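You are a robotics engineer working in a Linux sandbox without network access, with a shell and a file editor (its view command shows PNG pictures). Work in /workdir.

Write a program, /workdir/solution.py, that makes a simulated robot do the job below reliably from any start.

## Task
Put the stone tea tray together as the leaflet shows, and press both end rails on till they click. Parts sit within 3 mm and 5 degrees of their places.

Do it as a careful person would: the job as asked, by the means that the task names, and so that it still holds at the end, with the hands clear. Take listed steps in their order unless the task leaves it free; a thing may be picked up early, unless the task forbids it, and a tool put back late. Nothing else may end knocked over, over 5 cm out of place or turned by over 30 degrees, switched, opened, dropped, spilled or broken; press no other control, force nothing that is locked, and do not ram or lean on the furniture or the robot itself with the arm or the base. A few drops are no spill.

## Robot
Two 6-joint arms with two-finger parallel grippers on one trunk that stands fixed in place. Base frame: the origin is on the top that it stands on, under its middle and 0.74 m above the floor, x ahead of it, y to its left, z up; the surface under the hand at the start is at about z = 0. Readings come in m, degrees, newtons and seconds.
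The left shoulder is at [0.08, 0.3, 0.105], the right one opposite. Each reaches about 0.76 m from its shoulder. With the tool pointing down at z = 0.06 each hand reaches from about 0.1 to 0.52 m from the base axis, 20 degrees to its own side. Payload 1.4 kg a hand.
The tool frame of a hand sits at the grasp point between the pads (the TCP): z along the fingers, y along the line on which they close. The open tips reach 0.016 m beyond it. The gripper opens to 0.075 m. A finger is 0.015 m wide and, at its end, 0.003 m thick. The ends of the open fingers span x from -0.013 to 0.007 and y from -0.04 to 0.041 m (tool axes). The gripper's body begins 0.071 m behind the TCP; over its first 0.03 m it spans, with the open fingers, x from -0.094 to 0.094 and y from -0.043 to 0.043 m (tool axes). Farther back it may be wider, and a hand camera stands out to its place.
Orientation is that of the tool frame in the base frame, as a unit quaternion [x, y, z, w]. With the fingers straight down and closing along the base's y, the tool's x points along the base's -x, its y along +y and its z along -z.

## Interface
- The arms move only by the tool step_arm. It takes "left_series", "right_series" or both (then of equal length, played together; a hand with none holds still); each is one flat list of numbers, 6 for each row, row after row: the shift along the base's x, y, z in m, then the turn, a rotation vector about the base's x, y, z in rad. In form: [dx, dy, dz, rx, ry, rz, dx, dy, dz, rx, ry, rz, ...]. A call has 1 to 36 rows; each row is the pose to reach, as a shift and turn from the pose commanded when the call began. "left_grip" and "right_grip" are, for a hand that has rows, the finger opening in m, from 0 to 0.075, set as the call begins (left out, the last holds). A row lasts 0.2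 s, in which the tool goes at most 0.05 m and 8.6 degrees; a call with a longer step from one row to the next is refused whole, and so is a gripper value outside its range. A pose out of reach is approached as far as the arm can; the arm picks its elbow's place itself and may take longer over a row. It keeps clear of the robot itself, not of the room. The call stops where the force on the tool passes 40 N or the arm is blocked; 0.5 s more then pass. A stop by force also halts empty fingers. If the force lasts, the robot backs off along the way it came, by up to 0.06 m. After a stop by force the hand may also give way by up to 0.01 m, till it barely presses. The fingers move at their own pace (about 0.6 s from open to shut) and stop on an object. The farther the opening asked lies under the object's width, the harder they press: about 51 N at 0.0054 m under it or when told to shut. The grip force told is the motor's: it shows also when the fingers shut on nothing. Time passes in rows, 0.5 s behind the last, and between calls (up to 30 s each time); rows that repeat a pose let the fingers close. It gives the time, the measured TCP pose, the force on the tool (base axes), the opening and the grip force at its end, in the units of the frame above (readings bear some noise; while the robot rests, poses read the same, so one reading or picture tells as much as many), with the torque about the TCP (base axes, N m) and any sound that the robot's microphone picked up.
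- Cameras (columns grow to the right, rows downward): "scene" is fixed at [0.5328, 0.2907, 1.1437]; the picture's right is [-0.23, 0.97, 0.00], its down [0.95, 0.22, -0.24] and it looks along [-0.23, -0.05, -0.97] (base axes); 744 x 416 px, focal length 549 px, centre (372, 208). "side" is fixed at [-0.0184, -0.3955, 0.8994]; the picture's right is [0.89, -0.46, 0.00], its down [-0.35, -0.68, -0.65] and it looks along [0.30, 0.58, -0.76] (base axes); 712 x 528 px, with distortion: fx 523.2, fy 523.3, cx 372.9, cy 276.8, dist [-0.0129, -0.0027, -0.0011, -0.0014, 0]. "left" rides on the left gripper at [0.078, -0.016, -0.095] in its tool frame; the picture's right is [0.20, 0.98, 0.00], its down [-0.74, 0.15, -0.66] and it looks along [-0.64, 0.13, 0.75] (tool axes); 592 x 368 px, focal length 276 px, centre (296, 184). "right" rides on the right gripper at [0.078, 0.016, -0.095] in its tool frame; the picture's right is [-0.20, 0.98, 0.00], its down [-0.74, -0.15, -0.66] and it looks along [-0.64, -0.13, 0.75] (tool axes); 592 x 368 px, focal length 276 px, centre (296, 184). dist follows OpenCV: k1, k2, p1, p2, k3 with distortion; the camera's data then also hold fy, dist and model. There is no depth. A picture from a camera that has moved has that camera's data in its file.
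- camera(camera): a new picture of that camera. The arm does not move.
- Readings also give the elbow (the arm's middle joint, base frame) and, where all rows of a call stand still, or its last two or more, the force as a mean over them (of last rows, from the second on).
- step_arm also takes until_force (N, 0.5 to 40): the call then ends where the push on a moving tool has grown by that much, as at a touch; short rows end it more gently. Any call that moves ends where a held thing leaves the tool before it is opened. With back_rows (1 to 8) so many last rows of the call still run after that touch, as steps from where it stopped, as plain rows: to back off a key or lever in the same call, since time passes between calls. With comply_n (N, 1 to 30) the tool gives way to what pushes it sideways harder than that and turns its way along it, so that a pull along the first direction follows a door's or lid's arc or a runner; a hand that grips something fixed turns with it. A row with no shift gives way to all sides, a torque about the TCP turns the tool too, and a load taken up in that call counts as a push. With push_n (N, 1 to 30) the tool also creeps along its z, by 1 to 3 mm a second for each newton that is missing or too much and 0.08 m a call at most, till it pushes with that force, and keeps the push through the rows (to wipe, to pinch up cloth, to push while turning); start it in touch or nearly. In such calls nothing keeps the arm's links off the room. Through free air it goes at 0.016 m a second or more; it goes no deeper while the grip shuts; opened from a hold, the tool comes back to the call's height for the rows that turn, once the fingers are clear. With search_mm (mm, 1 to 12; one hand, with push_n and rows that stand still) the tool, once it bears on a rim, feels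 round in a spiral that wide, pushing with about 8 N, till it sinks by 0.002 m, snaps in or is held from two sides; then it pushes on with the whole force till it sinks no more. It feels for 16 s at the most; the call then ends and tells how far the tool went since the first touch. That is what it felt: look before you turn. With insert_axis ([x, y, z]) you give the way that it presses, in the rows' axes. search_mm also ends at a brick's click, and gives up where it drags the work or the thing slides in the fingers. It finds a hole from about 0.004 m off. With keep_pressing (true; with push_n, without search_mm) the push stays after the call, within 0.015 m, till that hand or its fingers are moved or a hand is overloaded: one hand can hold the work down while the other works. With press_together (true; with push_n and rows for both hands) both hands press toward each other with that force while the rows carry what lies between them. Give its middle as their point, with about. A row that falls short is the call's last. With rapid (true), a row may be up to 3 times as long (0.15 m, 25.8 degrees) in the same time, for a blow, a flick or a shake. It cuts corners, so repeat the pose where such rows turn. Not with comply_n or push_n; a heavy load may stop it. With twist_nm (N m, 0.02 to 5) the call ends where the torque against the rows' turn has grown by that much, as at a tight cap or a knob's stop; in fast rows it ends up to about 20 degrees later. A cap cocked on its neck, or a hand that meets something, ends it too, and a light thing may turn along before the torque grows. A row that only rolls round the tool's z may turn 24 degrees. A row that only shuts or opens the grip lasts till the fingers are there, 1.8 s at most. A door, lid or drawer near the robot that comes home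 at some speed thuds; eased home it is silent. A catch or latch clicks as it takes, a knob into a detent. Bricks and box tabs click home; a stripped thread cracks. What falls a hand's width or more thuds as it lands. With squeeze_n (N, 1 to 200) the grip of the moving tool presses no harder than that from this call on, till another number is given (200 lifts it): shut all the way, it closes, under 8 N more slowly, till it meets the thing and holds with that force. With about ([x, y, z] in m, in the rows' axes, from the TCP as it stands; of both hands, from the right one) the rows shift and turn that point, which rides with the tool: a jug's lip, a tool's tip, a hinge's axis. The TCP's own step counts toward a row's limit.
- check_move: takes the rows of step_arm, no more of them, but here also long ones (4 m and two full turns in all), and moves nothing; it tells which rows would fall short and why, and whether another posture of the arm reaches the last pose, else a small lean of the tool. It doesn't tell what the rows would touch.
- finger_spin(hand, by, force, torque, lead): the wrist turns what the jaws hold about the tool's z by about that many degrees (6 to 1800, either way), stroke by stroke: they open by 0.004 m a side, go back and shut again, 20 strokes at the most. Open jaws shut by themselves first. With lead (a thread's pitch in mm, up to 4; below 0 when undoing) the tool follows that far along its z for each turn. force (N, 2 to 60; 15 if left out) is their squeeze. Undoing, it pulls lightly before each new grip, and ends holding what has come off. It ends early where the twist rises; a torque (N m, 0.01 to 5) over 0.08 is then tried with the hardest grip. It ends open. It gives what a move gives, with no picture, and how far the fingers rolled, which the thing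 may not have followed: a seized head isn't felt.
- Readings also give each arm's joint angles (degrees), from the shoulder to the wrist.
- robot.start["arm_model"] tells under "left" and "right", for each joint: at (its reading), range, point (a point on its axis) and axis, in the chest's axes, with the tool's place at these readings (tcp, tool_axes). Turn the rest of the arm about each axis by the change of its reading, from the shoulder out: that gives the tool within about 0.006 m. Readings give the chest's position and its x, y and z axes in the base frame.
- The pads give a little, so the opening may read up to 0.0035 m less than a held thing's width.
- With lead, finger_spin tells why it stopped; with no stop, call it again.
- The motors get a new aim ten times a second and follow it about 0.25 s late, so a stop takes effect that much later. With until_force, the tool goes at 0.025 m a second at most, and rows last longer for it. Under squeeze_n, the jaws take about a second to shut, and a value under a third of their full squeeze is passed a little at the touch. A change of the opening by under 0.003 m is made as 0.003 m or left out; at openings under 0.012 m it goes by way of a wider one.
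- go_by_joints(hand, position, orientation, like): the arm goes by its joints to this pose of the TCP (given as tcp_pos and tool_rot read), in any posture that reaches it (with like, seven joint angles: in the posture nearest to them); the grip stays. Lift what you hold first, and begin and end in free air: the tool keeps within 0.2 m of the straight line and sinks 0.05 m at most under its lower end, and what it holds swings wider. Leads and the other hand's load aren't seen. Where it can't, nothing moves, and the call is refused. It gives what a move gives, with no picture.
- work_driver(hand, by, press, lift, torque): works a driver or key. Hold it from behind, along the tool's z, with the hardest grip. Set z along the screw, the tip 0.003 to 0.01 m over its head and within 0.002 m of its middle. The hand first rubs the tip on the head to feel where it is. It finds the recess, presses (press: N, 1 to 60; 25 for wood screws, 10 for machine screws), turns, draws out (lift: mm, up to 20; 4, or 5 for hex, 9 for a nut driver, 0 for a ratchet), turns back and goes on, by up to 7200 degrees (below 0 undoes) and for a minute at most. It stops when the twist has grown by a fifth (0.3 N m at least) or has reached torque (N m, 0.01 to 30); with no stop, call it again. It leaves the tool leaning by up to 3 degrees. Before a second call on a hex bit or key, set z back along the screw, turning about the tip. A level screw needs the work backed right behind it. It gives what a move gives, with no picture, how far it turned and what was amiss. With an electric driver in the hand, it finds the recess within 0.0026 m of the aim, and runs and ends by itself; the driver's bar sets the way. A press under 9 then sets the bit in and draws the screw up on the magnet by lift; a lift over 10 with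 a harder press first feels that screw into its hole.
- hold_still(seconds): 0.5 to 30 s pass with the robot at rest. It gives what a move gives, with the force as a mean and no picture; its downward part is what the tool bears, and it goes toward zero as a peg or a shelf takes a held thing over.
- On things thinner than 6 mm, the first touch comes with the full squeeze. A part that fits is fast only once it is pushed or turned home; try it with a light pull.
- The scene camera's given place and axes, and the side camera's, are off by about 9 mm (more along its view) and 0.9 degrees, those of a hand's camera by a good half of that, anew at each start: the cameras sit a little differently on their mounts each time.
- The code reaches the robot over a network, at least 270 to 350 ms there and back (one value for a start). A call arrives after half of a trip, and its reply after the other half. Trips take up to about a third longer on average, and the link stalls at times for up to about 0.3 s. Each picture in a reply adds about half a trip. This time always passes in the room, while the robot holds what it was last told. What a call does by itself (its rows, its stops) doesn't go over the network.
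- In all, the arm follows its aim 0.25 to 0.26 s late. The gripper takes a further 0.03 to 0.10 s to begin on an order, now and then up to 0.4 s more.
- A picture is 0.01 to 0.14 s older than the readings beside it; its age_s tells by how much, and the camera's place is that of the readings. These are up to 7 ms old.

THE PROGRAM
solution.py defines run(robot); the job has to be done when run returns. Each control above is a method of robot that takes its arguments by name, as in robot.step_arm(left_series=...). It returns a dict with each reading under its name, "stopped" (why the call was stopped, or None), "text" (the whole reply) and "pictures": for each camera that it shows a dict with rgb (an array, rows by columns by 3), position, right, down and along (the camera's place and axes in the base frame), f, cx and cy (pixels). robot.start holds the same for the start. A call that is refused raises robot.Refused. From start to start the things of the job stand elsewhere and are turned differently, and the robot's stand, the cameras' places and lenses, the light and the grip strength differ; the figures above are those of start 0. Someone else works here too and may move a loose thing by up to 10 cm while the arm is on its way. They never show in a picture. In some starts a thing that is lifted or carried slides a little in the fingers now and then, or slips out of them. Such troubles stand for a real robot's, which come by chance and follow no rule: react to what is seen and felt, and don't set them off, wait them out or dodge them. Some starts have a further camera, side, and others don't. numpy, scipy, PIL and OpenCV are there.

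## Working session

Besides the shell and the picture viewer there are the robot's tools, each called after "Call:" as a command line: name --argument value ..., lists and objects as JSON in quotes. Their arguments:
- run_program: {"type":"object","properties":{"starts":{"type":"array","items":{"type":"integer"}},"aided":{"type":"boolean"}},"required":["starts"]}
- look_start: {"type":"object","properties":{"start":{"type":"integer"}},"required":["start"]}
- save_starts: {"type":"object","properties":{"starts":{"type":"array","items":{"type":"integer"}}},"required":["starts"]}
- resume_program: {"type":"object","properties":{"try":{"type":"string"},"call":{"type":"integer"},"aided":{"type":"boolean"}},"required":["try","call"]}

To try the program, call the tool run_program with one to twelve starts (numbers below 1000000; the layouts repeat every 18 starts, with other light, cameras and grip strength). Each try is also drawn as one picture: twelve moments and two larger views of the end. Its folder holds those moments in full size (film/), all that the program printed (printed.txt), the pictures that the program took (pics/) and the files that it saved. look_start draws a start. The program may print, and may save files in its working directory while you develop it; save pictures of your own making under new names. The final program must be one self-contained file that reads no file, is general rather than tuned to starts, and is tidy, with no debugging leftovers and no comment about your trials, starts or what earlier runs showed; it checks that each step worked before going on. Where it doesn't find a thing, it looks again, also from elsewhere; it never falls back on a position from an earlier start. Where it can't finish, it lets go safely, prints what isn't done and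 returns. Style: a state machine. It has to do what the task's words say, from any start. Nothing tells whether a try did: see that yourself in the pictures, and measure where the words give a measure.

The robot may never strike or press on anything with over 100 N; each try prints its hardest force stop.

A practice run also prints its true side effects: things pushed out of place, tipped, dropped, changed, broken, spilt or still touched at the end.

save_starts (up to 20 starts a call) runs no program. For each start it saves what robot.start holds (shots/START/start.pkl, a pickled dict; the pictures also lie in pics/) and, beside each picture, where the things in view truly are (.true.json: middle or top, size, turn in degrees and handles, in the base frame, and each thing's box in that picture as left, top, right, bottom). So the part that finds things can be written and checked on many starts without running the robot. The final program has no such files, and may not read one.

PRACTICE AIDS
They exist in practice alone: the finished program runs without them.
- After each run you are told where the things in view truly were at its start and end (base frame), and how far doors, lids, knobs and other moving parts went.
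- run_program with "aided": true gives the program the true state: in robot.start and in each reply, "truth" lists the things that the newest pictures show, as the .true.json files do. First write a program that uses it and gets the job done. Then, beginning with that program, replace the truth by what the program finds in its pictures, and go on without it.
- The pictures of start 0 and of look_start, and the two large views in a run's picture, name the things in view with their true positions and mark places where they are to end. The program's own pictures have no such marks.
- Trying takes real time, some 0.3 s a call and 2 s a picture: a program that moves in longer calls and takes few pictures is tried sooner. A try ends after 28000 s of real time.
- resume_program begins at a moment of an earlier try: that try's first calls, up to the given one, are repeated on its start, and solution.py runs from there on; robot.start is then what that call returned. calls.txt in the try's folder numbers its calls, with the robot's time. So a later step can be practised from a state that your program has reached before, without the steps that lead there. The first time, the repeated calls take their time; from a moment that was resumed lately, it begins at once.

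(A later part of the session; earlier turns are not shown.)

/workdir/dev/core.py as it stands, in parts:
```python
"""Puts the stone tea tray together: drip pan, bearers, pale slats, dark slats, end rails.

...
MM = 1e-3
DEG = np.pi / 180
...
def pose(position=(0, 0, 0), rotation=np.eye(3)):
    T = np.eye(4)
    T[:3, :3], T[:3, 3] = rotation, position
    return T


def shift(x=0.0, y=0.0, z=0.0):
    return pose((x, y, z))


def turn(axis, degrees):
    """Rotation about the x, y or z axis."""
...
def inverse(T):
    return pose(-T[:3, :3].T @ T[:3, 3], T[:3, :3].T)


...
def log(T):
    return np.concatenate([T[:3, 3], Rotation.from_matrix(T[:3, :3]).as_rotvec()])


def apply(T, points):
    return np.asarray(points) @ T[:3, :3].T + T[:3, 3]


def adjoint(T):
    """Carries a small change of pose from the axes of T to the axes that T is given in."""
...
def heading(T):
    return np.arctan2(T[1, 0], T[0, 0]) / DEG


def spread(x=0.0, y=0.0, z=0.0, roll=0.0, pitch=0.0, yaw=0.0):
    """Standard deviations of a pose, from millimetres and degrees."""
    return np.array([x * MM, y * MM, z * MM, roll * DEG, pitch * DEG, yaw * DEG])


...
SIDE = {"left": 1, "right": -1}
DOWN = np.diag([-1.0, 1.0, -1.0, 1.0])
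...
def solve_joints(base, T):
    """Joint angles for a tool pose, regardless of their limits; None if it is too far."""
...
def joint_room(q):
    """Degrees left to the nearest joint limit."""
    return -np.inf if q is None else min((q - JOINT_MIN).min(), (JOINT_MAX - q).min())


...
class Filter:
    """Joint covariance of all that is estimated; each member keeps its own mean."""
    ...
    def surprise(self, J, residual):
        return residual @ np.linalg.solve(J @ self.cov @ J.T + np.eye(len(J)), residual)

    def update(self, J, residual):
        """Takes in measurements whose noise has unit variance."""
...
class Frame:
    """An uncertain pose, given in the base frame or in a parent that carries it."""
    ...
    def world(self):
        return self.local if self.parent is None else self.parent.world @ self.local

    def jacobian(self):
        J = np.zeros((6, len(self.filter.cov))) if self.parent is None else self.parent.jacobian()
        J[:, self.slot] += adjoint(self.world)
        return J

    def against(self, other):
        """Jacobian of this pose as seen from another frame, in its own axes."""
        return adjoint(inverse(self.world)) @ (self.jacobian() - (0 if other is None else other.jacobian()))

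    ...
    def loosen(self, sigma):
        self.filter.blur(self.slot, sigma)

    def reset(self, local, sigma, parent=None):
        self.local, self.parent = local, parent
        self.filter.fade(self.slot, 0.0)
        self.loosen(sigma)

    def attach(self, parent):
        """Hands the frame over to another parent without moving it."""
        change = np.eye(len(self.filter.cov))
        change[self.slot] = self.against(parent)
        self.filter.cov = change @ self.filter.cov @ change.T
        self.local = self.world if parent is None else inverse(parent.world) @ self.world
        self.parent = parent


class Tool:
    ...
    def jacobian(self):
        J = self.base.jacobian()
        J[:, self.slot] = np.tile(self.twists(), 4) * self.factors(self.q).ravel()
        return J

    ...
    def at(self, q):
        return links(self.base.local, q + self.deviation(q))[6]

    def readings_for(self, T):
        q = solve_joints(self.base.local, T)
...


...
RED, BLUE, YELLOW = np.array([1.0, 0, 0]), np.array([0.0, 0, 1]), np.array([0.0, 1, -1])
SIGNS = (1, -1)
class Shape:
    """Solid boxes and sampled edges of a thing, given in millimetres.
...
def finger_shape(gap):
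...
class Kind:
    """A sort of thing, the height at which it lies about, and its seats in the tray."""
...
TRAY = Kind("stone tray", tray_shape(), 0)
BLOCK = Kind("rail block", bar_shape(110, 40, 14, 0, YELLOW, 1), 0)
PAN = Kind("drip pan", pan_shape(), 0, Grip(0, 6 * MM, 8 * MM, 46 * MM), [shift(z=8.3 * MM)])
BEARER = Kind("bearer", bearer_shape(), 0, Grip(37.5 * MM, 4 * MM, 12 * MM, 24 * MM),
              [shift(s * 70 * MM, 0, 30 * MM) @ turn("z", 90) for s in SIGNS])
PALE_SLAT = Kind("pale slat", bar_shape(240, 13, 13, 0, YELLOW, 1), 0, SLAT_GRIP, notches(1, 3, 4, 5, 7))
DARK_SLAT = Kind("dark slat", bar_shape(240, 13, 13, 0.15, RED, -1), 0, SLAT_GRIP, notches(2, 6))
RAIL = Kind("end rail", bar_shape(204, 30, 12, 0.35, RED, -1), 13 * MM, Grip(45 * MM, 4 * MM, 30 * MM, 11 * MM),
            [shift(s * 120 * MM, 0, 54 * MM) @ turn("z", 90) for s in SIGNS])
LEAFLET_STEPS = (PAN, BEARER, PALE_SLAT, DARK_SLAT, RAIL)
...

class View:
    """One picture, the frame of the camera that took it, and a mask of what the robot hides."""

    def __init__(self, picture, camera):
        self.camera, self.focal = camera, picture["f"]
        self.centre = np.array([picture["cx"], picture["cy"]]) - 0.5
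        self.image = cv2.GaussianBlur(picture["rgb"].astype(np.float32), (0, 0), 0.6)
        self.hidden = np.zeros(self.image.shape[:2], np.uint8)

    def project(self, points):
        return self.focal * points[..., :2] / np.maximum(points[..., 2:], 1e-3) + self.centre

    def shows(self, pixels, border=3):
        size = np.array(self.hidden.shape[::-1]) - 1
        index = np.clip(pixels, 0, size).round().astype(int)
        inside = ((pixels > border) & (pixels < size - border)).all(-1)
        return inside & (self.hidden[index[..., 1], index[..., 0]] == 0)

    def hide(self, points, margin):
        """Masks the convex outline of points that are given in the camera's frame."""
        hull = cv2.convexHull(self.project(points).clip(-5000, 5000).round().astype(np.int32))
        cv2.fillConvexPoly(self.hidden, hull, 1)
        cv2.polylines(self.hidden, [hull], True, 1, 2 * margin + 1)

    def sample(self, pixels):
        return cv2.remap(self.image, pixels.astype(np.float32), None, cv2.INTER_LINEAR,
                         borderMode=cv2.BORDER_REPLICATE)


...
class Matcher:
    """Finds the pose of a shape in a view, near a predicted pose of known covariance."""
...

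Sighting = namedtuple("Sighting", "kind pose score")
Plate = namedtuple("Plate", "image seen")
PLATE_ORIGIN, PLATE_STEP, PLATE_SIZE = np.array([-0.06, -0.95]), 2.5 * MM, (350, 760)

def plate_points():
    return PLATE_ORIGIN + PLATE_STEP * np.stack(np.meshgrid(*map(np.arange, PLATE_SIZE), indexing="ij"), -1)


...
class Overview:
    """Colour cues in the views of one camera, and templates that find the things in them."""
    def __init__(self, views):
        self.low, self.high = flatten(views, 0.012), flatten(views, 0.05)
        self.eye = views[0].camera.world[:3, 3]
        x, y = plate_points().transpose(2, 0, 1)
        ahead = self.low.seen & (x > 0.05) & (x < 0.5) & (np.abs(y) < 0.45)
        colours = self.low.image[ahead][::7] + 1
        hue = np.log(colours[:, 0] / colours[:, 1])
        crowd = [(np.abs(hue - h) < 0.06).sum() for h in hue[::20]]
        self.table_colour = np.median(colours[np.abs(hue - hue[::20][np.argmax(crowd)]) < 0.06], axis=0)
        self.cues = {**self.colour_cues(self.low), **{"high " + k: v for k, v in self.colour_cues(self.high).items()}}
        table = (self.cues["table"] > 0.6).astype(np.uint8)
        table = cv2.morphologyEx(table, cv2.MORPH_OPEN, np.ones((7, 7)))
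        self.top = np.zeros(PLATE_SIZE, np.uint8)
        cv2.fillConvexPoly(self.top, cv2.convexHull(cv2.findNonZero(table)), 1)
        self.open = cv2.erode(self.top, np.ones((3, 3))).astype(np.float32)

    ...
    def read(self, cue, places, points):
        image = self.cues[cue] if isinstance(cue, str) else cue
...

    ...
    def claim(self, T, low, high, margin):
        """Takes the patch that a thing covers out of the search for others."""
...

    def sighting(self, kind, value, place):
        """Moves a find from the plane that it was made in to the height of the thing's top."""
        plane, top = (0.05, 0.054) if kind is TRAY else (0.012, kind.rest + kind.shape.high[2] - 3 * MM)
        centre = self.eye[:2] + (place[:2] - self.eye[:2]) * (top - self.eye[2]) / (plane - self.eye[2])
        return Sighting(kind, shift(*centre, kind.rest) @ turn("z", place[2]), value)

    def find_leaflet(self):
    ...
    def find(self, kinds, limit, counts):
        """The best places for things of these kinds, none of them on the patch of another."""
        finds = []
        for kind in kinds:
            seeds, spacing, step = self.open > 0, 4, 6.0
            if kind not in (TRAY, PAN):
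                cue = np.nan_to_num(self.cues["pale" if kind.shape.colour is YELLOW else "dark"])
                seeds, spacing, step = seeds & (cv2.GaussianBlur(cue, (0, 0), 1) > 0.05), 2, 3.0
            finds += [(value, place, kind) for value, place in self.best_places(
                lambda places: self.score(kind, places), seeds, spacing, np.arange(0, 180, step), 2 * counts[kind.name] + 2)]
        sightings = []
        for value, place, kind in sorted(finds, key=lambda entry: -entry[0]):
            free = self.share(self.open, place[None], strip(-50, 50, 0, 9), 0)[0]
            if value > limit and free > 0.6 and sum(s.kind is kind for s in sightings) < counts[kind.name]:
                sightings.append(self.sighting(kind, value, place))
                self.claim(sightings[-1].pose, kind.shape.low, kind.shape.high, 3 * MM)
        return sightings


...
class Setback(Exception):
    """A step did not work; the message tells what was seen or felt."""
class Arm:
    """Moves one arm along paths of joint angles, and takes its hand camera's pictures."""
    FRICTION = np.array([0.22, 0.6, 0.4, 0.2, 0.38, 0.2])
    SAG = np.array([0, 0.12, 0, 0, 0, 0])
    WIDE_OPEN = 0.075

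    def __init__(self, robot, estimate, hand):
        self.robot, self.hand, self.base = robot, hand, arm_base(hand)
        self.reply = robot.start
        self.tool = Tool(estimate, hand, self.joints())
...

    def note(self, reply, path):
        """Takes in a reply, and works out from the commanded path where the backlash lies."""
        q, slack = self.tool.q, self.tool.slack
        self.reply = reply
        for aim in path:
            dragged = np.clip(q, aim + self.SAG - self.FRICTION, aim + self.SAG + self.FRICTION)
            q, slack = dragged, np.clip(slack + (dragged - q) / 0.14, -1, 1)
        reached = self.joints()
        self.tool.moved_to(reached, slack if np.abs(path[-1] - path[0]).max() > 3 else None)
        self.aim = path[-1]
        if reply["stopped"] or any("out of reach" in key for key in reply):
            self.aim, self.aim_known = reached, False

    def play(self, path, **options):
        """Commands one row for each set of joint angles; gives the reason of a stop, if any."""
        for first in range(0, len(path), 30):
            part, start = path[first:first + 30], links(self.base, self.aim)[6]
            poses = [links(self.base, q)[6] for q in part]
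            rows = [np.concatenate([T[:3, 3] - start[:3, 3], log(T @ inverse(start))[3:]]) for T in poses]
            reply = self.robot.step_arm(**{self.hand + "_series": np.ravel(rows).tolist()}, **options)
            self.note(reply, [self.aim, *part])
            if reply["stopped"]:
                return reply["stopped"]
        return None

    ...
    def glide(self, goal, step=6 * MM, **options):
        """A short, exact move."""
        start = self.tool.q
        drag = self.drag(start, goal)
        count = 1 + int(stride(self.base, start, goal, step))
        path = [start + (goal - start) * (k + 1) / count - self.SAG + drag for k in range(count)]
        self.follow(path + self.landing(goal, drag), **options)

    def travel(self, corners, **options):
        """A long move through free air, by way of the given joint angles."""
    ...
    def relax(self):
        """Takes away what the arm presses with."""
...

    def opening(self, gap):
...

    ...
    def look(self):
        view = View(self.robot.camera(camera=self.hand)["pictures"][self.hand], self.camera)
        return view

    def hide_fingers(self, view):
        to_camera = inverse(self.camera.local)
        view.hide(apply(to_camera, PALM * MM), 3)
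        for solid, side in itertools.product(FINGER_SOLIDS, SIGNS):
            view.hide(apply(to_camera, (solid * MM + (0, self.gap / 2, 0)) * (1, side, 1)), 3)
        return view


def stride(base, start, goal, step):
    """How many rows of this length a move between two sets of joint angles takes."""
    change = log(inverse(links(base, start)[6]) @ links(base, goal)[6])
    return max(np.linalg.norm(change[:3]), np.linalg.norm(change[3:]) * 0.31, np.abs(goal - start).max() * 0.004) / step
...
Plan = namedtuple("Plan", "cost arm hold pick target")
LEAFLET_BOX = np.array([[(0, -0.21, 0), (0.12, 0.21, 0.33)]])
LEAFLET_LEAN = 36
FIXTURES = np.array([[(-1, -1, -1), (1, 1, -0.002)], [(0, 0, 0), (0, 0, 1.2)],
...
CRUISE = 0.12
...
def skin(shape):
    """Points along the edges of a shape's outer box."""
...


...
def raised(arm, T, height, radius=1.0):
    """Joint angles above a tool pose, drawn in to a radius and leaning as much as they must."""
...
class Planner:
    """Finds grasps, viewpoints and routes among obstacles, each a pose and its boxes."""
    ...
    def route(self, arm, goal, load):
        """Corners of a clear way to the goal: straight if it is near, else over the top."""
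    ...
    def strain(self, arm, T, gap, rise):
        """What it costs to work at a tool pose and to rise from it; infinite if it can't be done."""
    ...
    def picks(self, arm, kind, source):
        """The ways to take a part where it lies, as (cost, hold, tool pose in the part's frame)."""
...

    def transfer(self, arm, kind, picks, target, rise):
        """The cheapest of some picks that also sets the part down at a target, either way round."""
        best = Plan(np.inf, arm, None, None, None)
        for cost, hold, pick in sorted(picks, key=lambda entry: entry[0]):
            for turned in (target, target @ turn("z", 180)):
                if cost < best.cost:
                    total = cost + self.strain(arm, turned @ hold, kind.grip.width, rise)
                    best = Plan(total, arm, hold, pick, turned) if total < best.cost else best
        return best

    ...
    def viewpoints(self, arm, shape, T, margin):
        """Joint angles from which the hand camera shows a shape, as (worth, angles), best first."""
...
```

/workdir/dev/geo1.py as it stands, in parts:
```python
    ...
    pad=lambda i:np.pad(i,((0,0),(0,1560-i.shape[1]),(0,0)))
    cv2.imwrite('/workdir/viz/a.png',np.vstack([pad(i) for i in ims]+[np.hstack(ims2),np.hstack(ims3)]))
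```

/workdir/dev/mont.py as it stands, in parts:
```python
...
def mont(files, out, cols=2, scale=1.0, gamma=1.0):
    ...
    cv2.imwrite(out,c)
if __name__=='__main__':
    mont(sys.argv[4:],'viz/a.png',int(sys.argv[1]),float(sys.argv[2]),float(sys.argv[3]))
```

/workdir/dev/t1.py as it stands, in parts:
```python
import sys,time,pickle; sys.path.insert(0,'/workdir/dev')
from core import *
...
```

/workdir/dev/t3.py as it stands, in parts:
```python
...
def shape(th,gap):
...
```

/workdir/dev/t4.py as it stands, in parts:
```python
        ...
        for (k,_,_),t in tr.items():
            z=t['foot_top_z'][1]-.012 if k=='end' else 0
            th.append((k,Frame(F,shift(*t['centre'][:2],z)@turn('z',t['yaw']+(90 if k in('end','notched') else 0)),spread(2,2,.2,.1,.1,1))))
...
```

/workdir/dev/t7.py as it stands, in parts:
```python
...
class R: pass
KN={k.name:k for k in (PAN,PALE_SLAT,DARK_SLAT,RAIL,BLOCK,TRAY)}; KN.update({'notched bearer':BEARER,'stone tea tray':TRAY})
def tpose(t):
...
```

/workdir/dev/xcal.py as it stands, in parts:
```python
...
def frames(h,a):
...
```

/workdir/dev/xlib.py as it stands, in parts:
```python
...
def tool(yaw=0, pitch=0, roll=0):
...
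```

```bash
cd /workdir; python3 - <<'E'
p='src/a_geom.py'; s=open(p).read()
s=s.replace('''    def attach(self, parent):''','''    def pin(self, local, sigma):
        """Takes in the knowledge that the pose is this one, as far as the deviations are finite."""
        J = np.zeros((6, len(self.filter.cov)))
        J[:, self.slot] = np.diag(1 / sigma)
        self.filter.update(J, log(inverse(self.local) @ local) / sigma)

    def attach(self, parent):''')
open(p,'w').write(s)

p='src/c_vision.py'; s=open(p).read()
s=s.replace('''class View:''','''def picture_pose(picture):
    axes = np.column_stack([picture[name] for name in ("right", "down", "along")])
    return pose(picture["position"], Rotation.from_matrix(axes).as_matrix())


class View:''')
open(p,'w').write(s)

p='src/d_survey.py'; s=open(p).read()
s=s.replace('''Sighting = namedtuple("Sighting", "kind pose score")
''','')
s=s.replace('''def plate_points():''','''class Sighting:
    """A thing as a fixed camera saw it; its place follows what is learnt about that camera."""

    def __init__(self, kind, T, score=1.0, camera=None):
        self.kind, self.score, self.camera, self.height = kind, score, camera, T[2, 3]
        self.seen = T if camera is None else inverse(camera.world) @ T

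    @property
    def pose(self):
        if self.camera is None:
            return self.seen
        T, eye = self.camera.world @ self.seen, self.camera.world[:3, 3]
        return pose(eye + (T[:3, 3] - eye) * (self.height - eye[2]) / (T[2, 3] - eye[2])) @ turn("z", heading(T))


def plate_points():''')
s=s.replace('''        self.eye = views[0].camera.world[:3, 3]
''','''        self.camera, self.eye = views[0].camera, views[0].camera.world[:3, 3]
''')
s=s.replace('return Sighting(kind, shift(*centre, kind.rest) @ turn("z", place[2]), value)','return Sighting(kind, shift(*centre, kind.rest) @ turn("z", place[2]), value, self.camera)')
s=s.replace('''                return T
        return None''','''                return Sighting(LEAFLET, T, value, self.camera)
        return None''')
open(p,'w').write(s)

p='src/b_shapes.py'; s=open(p).read()
s=s.replace('''BLOCK = Kind(''','''LEAFLET = Kind("leaflet", Shape([[(0, -210, 0), (120, 210, 330)]], [], BLUE), 0)
BLOCK = Kind(''')
open(p,'w').write(s)
p='src/f_plan.py'; s=open(p).read()
s=s.replace('''LEAFLET_BOX = np.array([[(0, -0.21, 0), (0.12, 0.21, 0.33)]])
''','')
s=s.replace('''    def transfer(self, arm, kind, picks, target, rise):
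        """The cheapest of some picks that also sets the part down at a target, either way round."""''','''    def transfer(self, arm, kind, picks, target, rise, care=0):
        """The cheapest of some picks that also sets the part down at a target, either way round;
        `care` weighs how much a leaning hand hinders that."""''')
s=s.replace("total = cost + self.strain(arm, turned @ hold, kind.grip.width, rise)","total = cost + care * 66 * (1 + hold[2, 2]) + self.strain(arm, turned @ hold, kind.grip.width, rise)")
open(p,'w').write(s)

p='src/e_arm.py'; s=open(p).read()
s=s.replace('''if reply["stopped"] or any("out of reach" in key for key in reply):''','''if reply["stopped"] or yielding or any("out of reach" in key for key in reply):''')
s=s.replace("def note(self, reply, path):","def note(self, reply, path, yielding=False):").replace("self.note(reply, [self.aim, *part])",'self.note(reply, [self.aim, *part], "push_n" in options)')
s=s.replace('''        start = self.tool.q
        drag = self.drag(start, goal)
''','''        start = self.tool.q
        drag = self.drag(start, goal)
        goal = np.where(drag == 0, start, goal - self.tool.errors[2] * (np.sign(drag) - self.tool.slack))
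''')
s=s.replace('''        view = View(self.robot.camera(camera=self.hand)["pictures"][self.hand], self.camera)
        return view
''','''        return View(self.robot.camera(camera=self.hand)["pictures"][self.hand], self.camera)
''')
s=s.replace('''        return view


def stride''','''        return view

    def hide_from(self, view):
        """Masks this arm in the picture of a fixed camera."""
        to_camera, cube = inverse(view.camera.world), np.array(list(itertools.product(SIGNS, repeat=3)))
        joints = [self.base[:3, 3] * (1, 1, 0), *self.tool.frames[1:5, :3, 3]]
        for a, b, radius in zip(joints, joints[1:], (0.03, 0.035, 0.045, 0.04)):
            view.hide(apply(to_camera, np.vstack([a + radius * cube, b + radius * cube])), 2)
        for box in (((-0.09, 0.015), (-0.065, 0.065), (-0.17, 0.016)), ((0, 0.11), (-0.035, 0.035), (-0.13, -0.08))):
            view.hide(apply(to_camera @ self.tool.world, list(itertools.product(*box))), 2)


def stride''')
open(p,'w').write(s)
E
cat > src/g_job.py <<'E'


# ---------------------------------------------------------------- the job

Place = namedtuple("Place", "kind seat")
FREE = np.inf
STILL = spread()
PARKED = np.array([100, -15.7, 96.3, 84.4, 0, 0])


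def parked(arm, swing=100):
    return np.array([swing * SIDE[arm.hand], *PARKED[1:]])


def merit(match):
    if match is None:
        return 0.0
    return match.quality if match.ends is None else 0.75 * match.quality + 0.25 * match.ends


def ends_of(shape):
    return np.array([(shape.low[0], 0, 0), (shape.high[0], 0, 0)])


class Senses:
    """What is known of the table, and how pictures add to it."""

    def __init__(self, robot):
        self.robot, self.filter = robot, Filter()
        self.arms = [Arm(robot, self.filter, hand) for hand in SIDE]
        self.overhead = Frame(self.filter, picture_pose(robot.start["pictures"]["scene"]), spread(7, 7, 12, 0.9, 0.9, 0.9))
        self.tray, self.part = (Frame(self.filter, np.eye(4), STILL) for _ in range(2))
        self.kind = self.leaflet = None
        self.tray_known = False
        self.loose, self.seated = [], []

    @property
    def holder(self):
        return next((arm for arm in self.arms if self.part.parent is arm.tool), None)

    def tray_things(self):
        return [(self.tray.world, TRAY)] + [(self.tray.world @ seat, kind) for kind, seat in self.seated]

    def planner(self, with_part=False):
        things = [(thing.pose, thing.kind) for thing in self.loose] + self.tray_things()
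        things += [(self.leaflet.pose @ turn("y", LEAFLET_LEAN), LEAFLET)] if self.leaflet else []
        things += [(self.part.world, self.kind)] if with_part and self.kind else []
        return Planner([(T, kind.shape.boxes) for T, kind in things])

    def adopt(self, frame, sighting):
        """Sets a frame to a sighting, tied to the camera that made it."""
        rest = spread(z=2, roll=3, pitch=0.7) if sighting.kind is RAIL else spread(z=0.5, roll=0.15, pitch=0.15)
        if sighting.camera is None:
            frame.reset(sighting.pose, rest + spread(4, 4, yaw=2))
            return
        frame.reset(sighting.pose, rest + spread(150, 150, yaw=20))
        x, y, z = (inverse(frame.world) @ sighting.camera.world)[:3, 3]
        rows = np.array([[1, 0, -x / z, 0, 0, 0], [0, 1, -y / z, 0, 0, 0], [0, 0, 0, 0, 0, 1]])
        self.filter.update(rows / [[5 * MM], [3.5 * MM], [1.5 * DEG]] @ frame.against(sighting.camera), np.zeros(3))

    def measure(self, view, frame, shape, doubts, blockers=(), on_table=True, enough=0.55):
        """Matches a shape in a view. Each doubt is a way in which the thing may have moved, and
        is believed only where it explains the picture clearly better than those before it."""
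        J, to_camera = frame.against(view.camera), inverse(view.camera.world)
        blockers = [(to_camera @ T, kind.shape.boxes) for T, kind in blockers]
        best = believed = None
        for doubt in doubts:
            if merit(best) < 0.9:
                cov = J @ self.filter.cov @ J.T + np.diag(doubt ** 2)
                match = Matcher(view, shape, to_camera @ frame.world, cov, blockers, on_table).run()
                if merit(match) > merit(best) + 0.08:
                    best, believed = match, doubt
        if merit(best) < enough:
            return None
        frame.loosen(believed)
        self.filter.update(best.rows @ J, best.residual)
        return best

    def look(self, arm):
        """A picture from the hand; open fingers in it tell how the camera sits on the gripper."""
        view = arm.look()
        if arm.gap > 0.07:
            J = adjoint(inverse(arm.tool.world)) @ (arm.tool.jacobian() - arm.camera.jacobian())
            match = Matcher(view, finger_shape(arm.gap), inverse(arm.camera.local), J @ self.filter.cov @ J.T).run()
            if match and match.quality > 0.45 and self.filter.surprise(match.rows @ J / 2, match.residual / 2) < 16:
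                self.filter.update(match.rows @ J / 2, match.residual / 2)
        return arm.hide_fingers(view)

    def see_tray(self, view, doubts=(STILL, spread(4, 4, yaw=1.5), spread(35, 35, yaw=8))):
        blockers = self.tray_things()[1:] + ([(self.part.world, self.kind)] if self.kind else [])
        blockers += [(self.leaflet.pose @ turn("y", LEAFLET_LEAN), LEAFLET)] if self.leaflet else []
        return self.measure(view, self.tray, TRAY.shape, doubts, blockers, enough=0.5)

    def see_part(self, view, doubts, enough=0.55):
        on_table = self.part.parent is None
        return self.measure(view, self.part, self.kind.shape, doubts, self.tray_things(), on_table, enough)

    def survey(self):
        """Finds all that lies about in a picture of the scene camera."""
        view = View(self.robot.camera(camera="scene")["pictures"]["scene"], self.overhead)
        for arm in self.arms:
            arm.hide_from(view)
        overview = Overview([view])
        self.leaflet = overview.find_leaflet() or self.leaflet
        if not (self.tray_known and self.see_tray(view)):
            self.tray_known = False
            for sighting in overview.find([TRAY], 0.3, {TRAY: 1}):
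                self.adopt(self.tray, sighting)
                self.tray_known = self.see_tray(view, [STILL]) is not None
        if not self.tray_known:
            raise Setback("the tray is not in sight")
        overview.claim(self.tray.world, TRAY.shape.low, TRAY.shape.high, 3 * MM)
        counts = {kind: len(kind.seats) - sum(place.kind is kind for place in self.seated) for kind in LEAFLET_STEPS}
        counts[BLOCK] = 2
        self.loose = []
        for kinds, limit in (([PAN], 0.3), ([BEARER, PALE_SLAT], 0.3), ([RAIL, DARK_SLAT], 0.25), ([BLOCK], 0.5)):
            self.loose += overview.find([kind for kind in kinds if counts[kind]], limit, counts)


class Assembly(Senses):
    """The state machine. Each state is a method that does one step, checks it and returns the
    next state; a `Setback` in any of them leads to `recover`."""
    PATIENCE = 7

    def __init__(self, robot):
        super().__init__(robot)
        self.todo = [Place(kind, seat) for kind in LEAFLET_STEPS for seat in kind.seats]
        self.calibrated, self.plan, self.relayed, self.setbacks = [], None, False, 0

    def run(self):
        state = self.take_stock
        while state:
            try:
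                state = state()
            except (Setback, self.robot.Refused) as trouble:
                print(f"{state.__name__}: {trouble}")
                self.setbacks += 1
                state = self.recover if self.setbacks < self.PATIENCE else self.give_up

    # ---- moves that the states share

    def go(self, arm, goal, **options):
        if goal is None:
            raise Setback(f"the {arm.hand} arm can't reach there")
        load = [apply(self.part.local, skin(self.kind.shape))] if self.holder is arm else []
        arm.travel(self.planner(with_part=not load).route(arm, goal, load), **options)

    def glide(self, arm, T, **options):
        goal = arm.tool.readings_for(T)
        if joint_room(goal) < 0.5:
            raise Setback(f"the {arm.hand} arm can't reach there")
        arm.glide(goal, **options)

    def rise(self, arm, height):
        arm.glide(raised(arm, arm.tool.world, arm.tool.world[2, 3] + height))

    def park(self, arm, swing=100):
        if np.abs(arm.tool.q - parked(arm, swing)).max() > 3:
            drawn_in = np.array([arm.tool.q[0], *PARKED[1:]])
            arm.travel([raised(arm, arm.tool.world, CRUISE), drawn_in, parked(arm, swing)])

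    def view_of(self, arm, shape, T, near, skip=0):
        """Goes where the hand camera shows a shape well, not far from the given joint angles."""
        views = self.planner(with_part=True).viewpoints(arm, shape, T, 0.025)
        views.sort(key=lambda view: -view[0] / (1 + np.abs(view[1] - near).max() / 150))
        if len(views) <= skip:
            raise Setback(f"the {arm.hand} hand has no place to look from")
        self.go(arm, views[skip][1], **arm.opening(Arm.WIDE_OPEN))
        return self.look(arm)

    def check_grip(self, arm):
        if abs(arm.gap - self.kind.grip.width + 1 * MM) > 2.5 * MM:
            raise Setback(f"the fingers read {arm.gap / MM:.0f} mm, so they don't hold the {self.kind.name}")

    def height_left(self):
        """How far the held part still is above its seat, at the fingers."""
        return self.plan.arm.tool.world[2, 3] - (self.tray.world @ self.plan.target @ inverse(self.part.local))[2, 3]

    def let_go(self, arm, parent):
        arm.relax()
        self.part.attach(parent)
        arm.grip(self.kind.grip.width + 8 * MM)
        self.rise(arm, 0.03)

    # ---- the states

    def take_stock(self):
        for arm in self.arms:
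            self.park(arm)
        self.kind = None
        self.survey()
        return self.choose

    def calibrate(self):
        """Learns an arm's errors from views of the tray."""
        arm, used, seen = self.plan.arm, [], 0
        towards = self.tray.world[:2, 3] - arm.base[:2, 3]
        goal = solve_joints(arm.base, arm.base @ turn("z", np.arctan2(towards[1], towards[0]) / DEG) @ shift(0.22, 0, 0.06) @ DOWN)
        while seen < 7 and len(used) < 12:
            self.go(arm, goal, **arm.opening(Arm.WIDE_OPEN))
            used.append(goal)
            seen += self.see_tray(self.look(arm), [STILL]) is not None
            views = self.planner().viewpoints(arm, TRAY.shape, self.tray.world, 0.035 if seen else 0.06)
            novelty = [worth * np.linalg.norm((np.array(used) - q) * (1, 1, 1, 2, 2, 0.5), axis=1).min() for worth, q in views]
            goal = views[np.argmax(novelty)][1] if views else goal + (8, 0, 0, 0, 0, 0)
        if seen < 3:
            raise Setback(f"the {arm.hand} hand's camera doesn't find the tray")
        self.calibrated.append(arm)
        return self.choose

    def choose(self):
        """Plans the leaflet's next step with the part that is easiest for it."""
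        self.kind = None
        if not self.todo:
            return self.finish
        kind, seat = self.todo[0]
        fitter = min(self.arms, key=lambda arm: np.linalg.norm((self.tray.world - arm.base)[:2, 3]))
        if fitter not in self.calibrated:
            self.plan = Plan(0, fitter, None, None, None)
            return self.calibrate
        things = [thing for thing in self.loose if thing.kind is kind]
        if not things:
            raise Setback(f"no {kind.name} is in sight")
        thing = min(things, key=lambda thing: np.linalg.norm((thing.pose - fitter.base)[:2, 3]) - 0.5 * min(thing.score, 0.6))
        self.loose.remove(thing)
        self.kind = kind
        self.adopt(self.part, thing)
        self.make_plan(fitter)
        if self.plan.arm not in self.calibrated:
            self.loose.append(thing)
            self.kind = None
            self.park(fitter)
            return self.calibrate
        return self.approach

    def make_plan(self, fitter):
        kind, seat = self.todo[0]
        planner, source = self.planner(), self.part.world
        plans = [planner.transfer(arm, kind, planner.picks(arm, kind, source), self.tray.world @ seat, kind.grip.entry + 0.01, 1)
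                 for arm in self.arms]
        plan = min(plans, key=lambda plan: plan.cost + 8 * (plan.arm is not fitter))
        self.relayed = False
        if plan.cost + 8 * (plan.arm is not fitter) > (1e3 if kind is RAIL else 6):
            relay = planner.relay(self.arms, kind, source, fitter, self.tray.world @ seat)
            if relay.cost + 5 < plan.cost + 8 * (plan.arm is not fitter):
                plan, self.relayed = relay, True
        if plan.cost == np.inf:
            raise Setback(f"neither hand can bring the {kind.name} to the tray")
        self.plan = plan if self.relayed else plan._replace(target=inverse(self.tray.world) @ plan.target)

    def approach(self):
        """Looks at the part from close by, and sets the open fingers round it."""
        arm, grip = self.plan.arm, self.kind.grip
        for other in self.arms:
            if other is not arm:
                self.park(other)
        near = arm.tool.readings_for(self.part.world @ self.plan.pick)
        view = self.view_of(arm, self.kind.shape, self.part.world, near)
        if not self.see_part(view, (STILL, spread(12, 6, yaw=4))):
            raise Setback(f"the {self.kind.name} is not where it was seen")
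        above = shift(z=self.kind.shape.high[2] - grip.depth + 0.012)
        self.go(arm, arm.tool.readings_for(above @ self.part.world @ self.plan.pick), **arm.opening(grip.width + 12 * MM))
        for lift in (above, np.eye(4)):
            for _ in range(3):
                if not self.see_part(self.look(arm), (STILL, spread(8, 3, yaw=2)), 0.45):
                    raise Setback(f"the {self.kind.name} is not under the hand")
                miss = log(inverse(lift @ self.part.world @ self.plan.pick) @ arm.tool.world)
                if np.linalg.norm(miss[:3]) < 2.5 * MM:
                    break
                self.glide(arm, lift @ self.part.world @ self.plan.pick)
            if lift is above:
                self.glide(arm, self.part.world @ self.plan.pick)
        return self.grasp

    def grasp(self):
        """Shuts the fingers, which centre the part between them, and lifts it."""
        arm, tipped = self.plan.arm, not np.allclose(self.plan.pick, self.plan.hold)
        self.part.attach(arm.tool)
        arm.grip(0)
        self.check_grip(arm)
        self.part.loosen(spread(0.3, 10, 2 if tipped else 0.3, 20, 0.2, 10))
        for _ in range(2):
            self.part.pin(inverse(self.plan.hold), spread(FREE, 0.3, FREE, 0.5, FREE, 0.25))
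        self.rise(arm, 0.025)
        self.check_grip(arm)
        return self.set_aside if self.relayed else self.align

    def see_held(self, view):
        slides = (spread(0.1, 0, 0.1, 0, 0.1), spread(3, 0, 2, 0, 2), spread(10, 0, 4, 0, 8))
        return self.see_part(view, slides, 0.45)

    def set_aside(self):
        """Lays the part on the free spot from which it is taken again."""
        arm = self.plan.arm
        self.go(arm, arm.tool.readings_for(shift(z=0.03) @ self.plan.target @ inverse(self.part.local)))
        self.check_grip(arm)
        self.see_held(self.look(arm))
        self.glide(arm, shift(z=-3 * MM) @ self.plan.target @ inverse(self.part.local))
        self.let_go(arm, None)
        self.loose.append(Sighting(self.kind, shift(*self.part.world[:2, 3], self.plan.target[2, 3]) @ turn("z", heading(self.part.world))))
        return self.choose

    def entry(self, height):
        return self.tray.world @ shift(z=height) @ self.plan.target

    def align(self):
        """Brings the part over its seat so that lowering the shoulder alone sets it in."""
        arm, ends = self.plan.arm, ends_of(self.kind.shape)
        depth = self.kind.grip.entry - 2 * MM
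        self.go(arm, arm.tool.readings_for(self.entry(depth + 0.022) @ inverse(self.part.local)))
        for attempt in range(7):
            self.check_grip(arm)
            view = self.look(arm)
            self.see_held(view)
            if not self.see_tray(view):
                raise Setback("the tray is not where it was seen")
            goal = arm.tool.readings_for(self.entry(depth) @ inverse(self.part.local))
            if joint_room(goal) < 0.5:
                raise Setback("the seat is out of reach with this grasp")
            lowered = np.where(np.arange(6) == 1, goal, arm.tool.q)
            miss = apply(arm.tool.at(lowered) @ self.part.local, ends) - apply(self.entry(depth), ends)
            if attempt and np.linalg.norm(miss[:, :2], axis=1).max() < (0.55 + 0.1 * attempt) * MM and np.ptp(miss[:, 2]) < 2 * MM:
                break
            nearest = np.linalg.norm(apply(self.entry(depth), skin(self.kind.shape))[:, :2] - arm.base[:2, 3], axis=1).min()
            goal[1] -= 9 * MM / nearest / DEG
            arm.glide(np.where((np.arange(6) == 1) & (np.abs(goal - arm.tool.q) < 0.4), arm.tool.q, goal))
        arm.glide(lowered, step=3 * MM)
        return self.insert

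    def insert(self):
        """Lowers the part into its seat, and feels round for it if it catches."""
        arm = self.plan.arm
        self.glide(arm, self.entry(-4 * MM) @ inverse(self.part.local), step=4 * MM)
        self.tray.loosen(spread(0.2, 0.2, yaw=0.05))
        home = 6 * MM if self.kind is RAIL else 2 * MM
        if self.height_left() > home:
            arm.relax()
            arm.play([arm.aim], push_n=8, search_mm=5, insert_axis=[0, 0, -1])
        self.check_grip(arm)
        if self.height_left() > home:
            raise Setback(f"the {self.kind.name} stays {self.height_left() / MM:.0f} mm above its seat")
        self.let_go(arm, self.tray)
        return self.press if self.kind is RAIL else self.inspect

    def press(self):
        """Presses a rail down over each of its pegs with shut fingers."""
        arm = self.plan.arm
        arm.grip(0)
        for along in (-0.088, 0.088):
            planner, spot = self.planner(), self.entry(self.kind.shape.high[2]) @ shift(along)
            tools = [spot @ turn("z", yaw) @ turn("y", -lean) @ DOWN @ shift(z=-16 * MM) for lean in (0, 8, 16) for yaw in range(0, 360, 30)]
            T = min(tools, key=lambda T: planner.strain(arm, T, 0, 0.03) + 66 * (1 + T[2, 2]))
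            self.go(arm, arm.tool.readings_for(shift(z=0.025) @ T))
            self.glide(arm, shift(z=2 * MM) @ T)
            arm.play([arm.aim] * 15, push_n=30, insert_axis=[0, 0, -1])
            self.rise(arm, 0.03)
        return self.inspect

    def inspect(self):
        """Looks whether the part sits in its place."""
        arm, ends = self.plan.arm, ends_of(self.kind.shape)
        self.part.reset(self.plan.target, spread(0.6, 0.5, 0.3, 0.5, 0.15, 0.2), self.tray)
        for skip in (0, 7, 20):
            view = self.view_of(arm, self.kind.shape, self.part.world, arm.tool.q, skip)
            if self.see_tray(view) and self.see_part(view, (STILL, spread(3, 2, 6, 3, 3, 1)), 0.45):
                break
        else:
            raise Setback(f"the {self.kind.name} is not seen in its seat")
        miss = np.linalg.norm(apply(self.part.local, ends) - apply(self.plan.target, ends), axis=1).max()
        if miss > 4 * MM:
            raise Setback(f"the {self.kind.name} lies {miss / MM:.0f} mm off its seat")
        self.seated.append(self.todo.pop(0))
        self.setbacks = 0
        return self.choose

    def recover(self):
        arm = self.holder
        if arm:
            if abs(arm.gap - self.kind.grip.width + 1 * MM) < 2.5 * MM:
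                arm.relax()
                self.rise(arm, 0.03)
                return self.set_aside if self.relayed else self.align
            self.part.attach(None)
        return self.take_stock

    def finish(self):
        for arm in self.arms:
            self.park(arm)
        print("The tea tray is put together.")

    def give_up(self):
        print("Not done:", ", ".join(kind.name for kind, _ in self.todo))


def run(robot):
    Assembly(robot).run()
E
sed -i 's/counts\[kind.name\]/counts[kind]/g' src/d_survey.py
cat > dev/dbg.py <<'E'


# ======== development logging
import pickle, time, os, traceback
np.set_printoptions(precision=2, suppress=True, linewidth=220)
class Tape:
    def __init__(s, robot, save=True):
        s.r, s.start, s.Refused, s.n, s.t, s.truth = robot, robot.start, robot.Refused, 0, 0, None
        s.f = open('tape.pkl', 'wb') if save else None; s.put(robot.start); s.out = open('log.txt', 'w') if save else sys.stdout
    def put(s, o):
        if s.f:
            o = dict(o)
            if 'pictures' in o: o['pictures'] = {c: dict(p, rgb=cv2.imencode('.png', p['rgb'])[1]) for c, p in o['pictures'].items()}
            pickle.dump(o, s.f); s.f.flush()
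    def say(s, *a): s.out.write('%d %.0f ' % (s.n, s.t) + ' '.join(str(x) for x in a) + '\n'); s.out.flush()
    def __getattr__(s, name):
        def call(**k):
            try: o = getattr(s.r, name)(**k)
            except s.Refused as e:
                s.put({'refused': str(e), 'call': (name, k)}); s.say('REFUSED', name, str(e)[:300]); raise
            s.n += 1; s.t = o.get('time', s.t); s.put(dict(o, call=(name, k))); s.truth = o.get('truth') or s.truth
            odd = [l for l in o['text'].split('\n') if l and not any(l.startswith(p) for p in ('time', 'left_', 'right_', 'chest', 'left joints', 'right joints', 'truth'))]
            if name != 'camera' and (odd or o['stopped']): s.say('   !', name, o['stopped'], ' | '.join(odd)[:400])
            return o
        return call
import sys
U6 = np.array([1e3] * 3 + [1 / DEG] * 3)
def true_pose(t):
    return shift(t['centre'][0], t['centre'][1], t['foot_top_z'][1]) @ turn('z', t['yaw'] + (90 if t['name'] in ('notched bearer', 'end rail') else 0))
class Logged(Assembly):
    STOP = None
    def vs_truth(s, frame, kind):
        c = [true_pose(t) @ shift(z=-kind.shape.high[2]) for t in s.robot.truth or [] if t['name'].split()[-1] == kind.name.split()[-1] and 'leaf' not in t['name'] and kind.name[:4] in t['name']]
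        if not c: return ''
        T = min(c, key=lambda T: np.linalg.norm(T[:3, 3] - frame.world[:3, 3])); e = log(inverse(frame.world) @ T @ (turn('z', 180) if T[:3, 0] @ frame.world[:3, 0] < 0 else np.eye(4)))
        return 'true-est %s' % (e * U6)[[0, 1, 2, 5]].round(1)
    def measure(s, view, frame, shape, doubts, *a, **k):
        before = inverse(view.camera.world) @ frame.world; global LAST; LAST = []
        m = super().measure(view, frame, shape, doubts, *a, **k); kind = TRAY if frame is s.tray else s.kind
        d = log(inverse(before) @ inverse(view.camera.world) @ frame.world) * U6
        s.robot.say('   ', kind.name, 'OK' if m else 'FAIL', ' '.join('q%.2f/%s/%d' % (r.quality, '-' if r.ends is None else '%.1f' % r.ends, r.count) if r else 'none' for _, r in LAST), d.round(1), s.vs_truth(frame, kind))
        s.shown(view, LAST); return m
    def shown(s, view, ms): pass
    def survey(s):
        try: super().survey()
        finally: s.robot.say('   survey', 'leaflet' if s.leaflet else 'NO LEAFLET', *['%s(%d,%d,%d|%d)' % (t.kind.name[:4], *(t.pose[:2, 3] * 1e3), heading(t.pose), t.score * 100) for t in s.loose])
    def make_plan(s, *a):
        super().make_plan(*a); p = s.plan
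        s.robot.say('   plan', s.kind.name, p.arm.hand, 'cost %.1f' % p.cost, 'relay' * s.relayed, 'lean %.0f' % (np.arccos(min(1, -p.hold[2, 2])) / DEG), 'roll %.0f' % (np.linalg.norm(log(inverse(p.hold) @ p.pick)[3:]) / DEG), 'at', (s.part.world[:2, 3] * 1e3).round())
    def height_left(s):
        h = super().height_left(); a = s.plan.arm; s.robot.say('   height %.1f' % (h * 1e3), 'force', a.reply[a.hand + '_force']); return h
def _state(name):
    def f(s):
        s.robot.say(name.upper())
        if s.STOP and s.STOP(s, name): return None
        try: return getattr(Assembly, name)(s)
        except Setback as e: s.robot.say('SETBACK', e); raise
    f.__name__ = name; return f
for _n in 'take_stock calibrate choose approach grasp set_aside align insert press inspect recover finish give_up search review'.split():
    if hasattr(Assembly, _n): setattr(Logged, _n, _state(_n))
LAST = []
_run = Matcher.run
def _logged_run(m): r = _run(m); LAST.append((m, r)); return r
Matcher.run = _logged_run
def run(robot):
    tape = Tape(robot)
    try: Logged(tape).run()
    except Exception: tape.say(traceback.format_exc()); raise
E
cat > dev/replay.py <<'E'
"""replay.py RUN [first last]: replays a tape through the present code; draws the matches of calls first..last"""
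import sys,os; sys.path.insert(0,'/workdir/dev')
src=open('/workdir/dev/core.py').read()+open('/workdir/dev/dbg.py').read(); exec(compile(src,'core','exec'))
from mont import mont
def tape(run):
    f=open(f'/workdir/runs/{run}/tape.pkl','rb')
    while True:
        try: o=pickle.load(f)
        except EOFError: return
        for p in o.get('pictures',{}).values(): p['rgb']=cv2.imdecode(p['rgb'],1)
        yield o
class End(Exception): pass
class Player:
    class Refused(Exception): pass
    def __init__(s,run,last): s.g=tape(run); s.start=next(s.g); s.n=0; s.last=last
    def __getattr__(s,name):
        def call(**k):
            o=next(s.g,None); s.n+=1
            if o is None or s.n>s.last: raise End()
            if o['call'][0]!=name: print('DIVERGED',s.n,name,o['call'][0]); raise End()
            if 'refused' in o: raise s.Refused(o['refused'])
            return o
        return call
def draw(view,ms,scale=1,gamma=.65):
    im=(255*(view.image[...,::-1].clip(0,255)/255.)**gamma).astype('u1'); im[view.hidden>0,0]=110
    im=cv2.resize(im,None,fx=scale,fy=scale,interpolation=cv2.INTER_CUBIC)
    for m in ms:
        if not hasattr(m,'detail'): continue
        ch,px,n,found,miss,ag,J=m.detail
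        for p,a in zip(px+n*(found-miss)[:,None],ag): cv2.circle(im,tuple(((p+.5)*scale-.5).round().astype(int).tolist()),1,(0,255,0) if a>.3 else (0,0,255),-1)
    return im
def replay(run,first=0,last=10**6,quiet=False,want=None):
    shots={}
    class Shown(Logged):
        def shown(s,view,ms):
            if s.robot.n>=first and (want is None or s.robot.n in want): shots.setdefault(s.robot.n,[view,[]])[1].append(max(ms,key=lambda e:merit(e[1]))[0])
    t=Tape(Player(run,last),False); say=t.say; t.say=lambda *a: (t.n>=first and not quiet) and say(*a); A=Shown(t)
    try: A.run()
    except End: pass
    return A,shots
if __name__=='__main__':
    want=[int(x) for x in sys.argv[2].split(',')] if ',' in sys.argv[2] else None
    a,b=(min(want),max(want)) if want else map(int,sys.argv[2:4])
    A,shots=replay(sys.argv[1],a,b,bool(want),want); ims=[]
    for n,(v,ms) in list(shots.items())[:9]:
        im=draw(v,ms,1 if len(shots)>2 else 1.5); cv2.putText(im,str(n),(3,14),0,.5,(0,255,255),1); ims.append(im)
    if ims: mont(ims,'/workdir/viz/a.png',3 if len(ims)>4 else 2)
E
cat > /tmp/stop.py <<'E'
Logged.STOP = staticmethod(lambda s, name: len(s.seated) >= 4 or s.setbacks > 1)
E
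dev/build.sh dev/dbg.py /tmp/stop.py; python3 -c "
import sys; sys.path.insert(0,'dev'); import core"
```

```text
(no output)
```

Call:
run_program --starts '[2,5]' --aided true

```text
start 2: the program ran to its end; ended at 104 s after 39 calls; force stops 0; side effects: dt pan is still touched; picture: runs/011_start2/film.png
truly, at the start (base frame, m): stone tea tray middle [0.389, 0.217, 0.027], turned -97.0 degrees; drip pan middle [0.336, 0.488, 0.01], turned 4.0 degrees; notched bearer middle [0.332, 0.621, 0.01], turned -95.0 degrees; notched bearer middle [0.44, 0.713, 0.01], turned -53.0 degrees; pale slat middle [0.315, -0.002, 0.007], turned -3.0 degrees; dark slat middle [0.346, -0.086, 0.007], turned -1.0 degrees; pale slat middle [0.311, 0.041, 0.007], turned -3.0 degrees; pale slat middle [0.265, -0.204, 0.007], turned -2.0 degrees; pale slat middle [0.336, -0.048, 0.007], turned 0.0 degrees; dark slat middle [0.303, -0.287, 0.007], turned 174.0 degrees; pale slat middle [0.4, -0.149, 0.007], turned -10.0 degrees; end rail middle [0.14, 0.384, 0.015], turned -2.0 degrees; end rail middle [0.15, 0.044, 0.015], turned -5.0 degrees; tea tray leaflet middle [0.643, 0.259, 0.133], turned -92.0 degrees; rail block middle [0.14, 0.384, 0.007], turned -92.0 degrees; yellow tea caddy middle [0.32, -0.62, 0.017], turned -90.0 degrees
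truly, at the end (base frame, m): stone tea tray middle [0.389, 0.217, 0.027], turned -97.0 degrees; drip pan middle [0.386, 0.214, 0.076], turned -97.0 degrees; notched bearer middle [0.332, 0.621, 0.01], turned -95.0 degrees; notched bearer middle [0.44, 0.713, 0.01], turned -53.0 degrees; pale slat middle [0.315, -0.002, 0.007], turned -3.0 degrees; dark slat middle [0.346, -0.086, 0.007], turned -1.0 degrees; pale slat middle [0.311, 0.041, 0.007], turned -3.0 degrees; pale slat middle [0.265, -0.204, 0.007], turned -2.0 degrees; pale slat middle [0.336, -0.048, 0.007], turned 0.0 degrees; dark slat middle [0.303, -0.287, 0.007], turned 174.0 degrees; pale slat middle [0.4, -0.149, 0.007], turned -10.0 degrees; end rail middle [0.14, 0.384, 0.015], turned -2.0 degrees; end rail middle [0.15, 0.044, 0.015], turned -5.0 degrees; tea tray leaflet middle [0.643, 0.259, 0.133], turned -92.0 degrees; rail block middle [0.15, 0.044, 0.007], turned -95.0 degrees; green tea caddy middle [0.22, -0.62, 0.017], turned -90.0 degrees
align: the tray is not where it was seen
align: the tray is not where it was seen

start 5: the program ran to its end; ended at 110 s after 36 calls; force stops 0; side effects: dt pan is still touched; picture: runs/011_start5/film.png
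truly, at the start (base frame, m): stone tea tray middle [0.387, 0.176, 0.027], turned -90.0 degrees; drip pan middle [0.398, 0.428, 0.01], turned 0.0 degrees; notched bearer middle [0.469, 0.573, 0.01], turned -99.0 degrees; notched bearer middle [0.244, 0.636, 0.01], turned 148.0 degrees; pale slat middle [0.39, -0.051, 0.007], turned 5.0 degrees; dark slat middle [0.452, -0.356, 0.007], turned 156.0 degrees; pale slat middle [0.365, 0.012, 0.007], turned -2.0 degrees; pale slat middle [0.364, -0.274, 0.007], turned -1.0 degrees; pale slat middle [0.356, -0.13, 0.007], turned 6.0 degrees; dark slat middle [0.37, -0.177, 0.007], turned 0.0 degrees; pale slat middle [0.495, -0.218, 0.007], turned -174.0 degrees; end rail middle [0.206, 0.297, 0.015], turned 24.0 degrees; end rail middle [0.154, 0.055, 0.015], turned 0.0 degrees; rail block middle [0.206, 0.297, 0.007], turned -66.0 degrees; tea tray leaflet middle [0.64, 0.297, 0.133], turned -88.0 degrees; rail block middle [0.154, 0.055, 0.007], turned -90.0 degrees
truly, at the end (base frame, m): stone tea tray middle [0.387, 0.176, 0.027], turned -90.0 degrees; drip pan middle [0.385, 0.174, 0.075], turned -90.0 degrees; notched bearer middle [0.469, 0.573, 0.01], turned -99.0 degrees; notched bearer middle [0.244, 0.636, 0.01], turned 148.0 degrees; pale slat middle [0.39, -0.051, 0.007], turned 5.0 degrees; dark slat middle [0.452, -0.356, 0.007], turned 156.0 degrees; pale slat middle [0.365, 0.012, 0.007], turned -2.0 degrees; pale slat middle [0.364, -0.274, 0.007], turned -1.0 degrees; pale slat middle [0.356, -0.13, 0.007], turned 6.0 degrees; dark slat middle [0.37, -0.177, 0.007], turned 0.0 degrees; pale slat middle [0.495, -0.218, 0.007], turned -174.0 degrees; end rail middle [0.206, 0.297, 0.015], turned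 24.0 degrees; end rail middle [0.154, 0.055, 0.015], turned 0.0 degrees; rail block middle [0.206, 0.297, 0.007], turned -66.0 degrees; tea tray leaflet middle [0.64, 0.297, 0.133], turned -88.0 degrees; rail block middle [0.154, 0.055, 0.007], turned -90.0 degrees
approach: the drip pan is not where it was seen
align: the tray is not where it was seen
```

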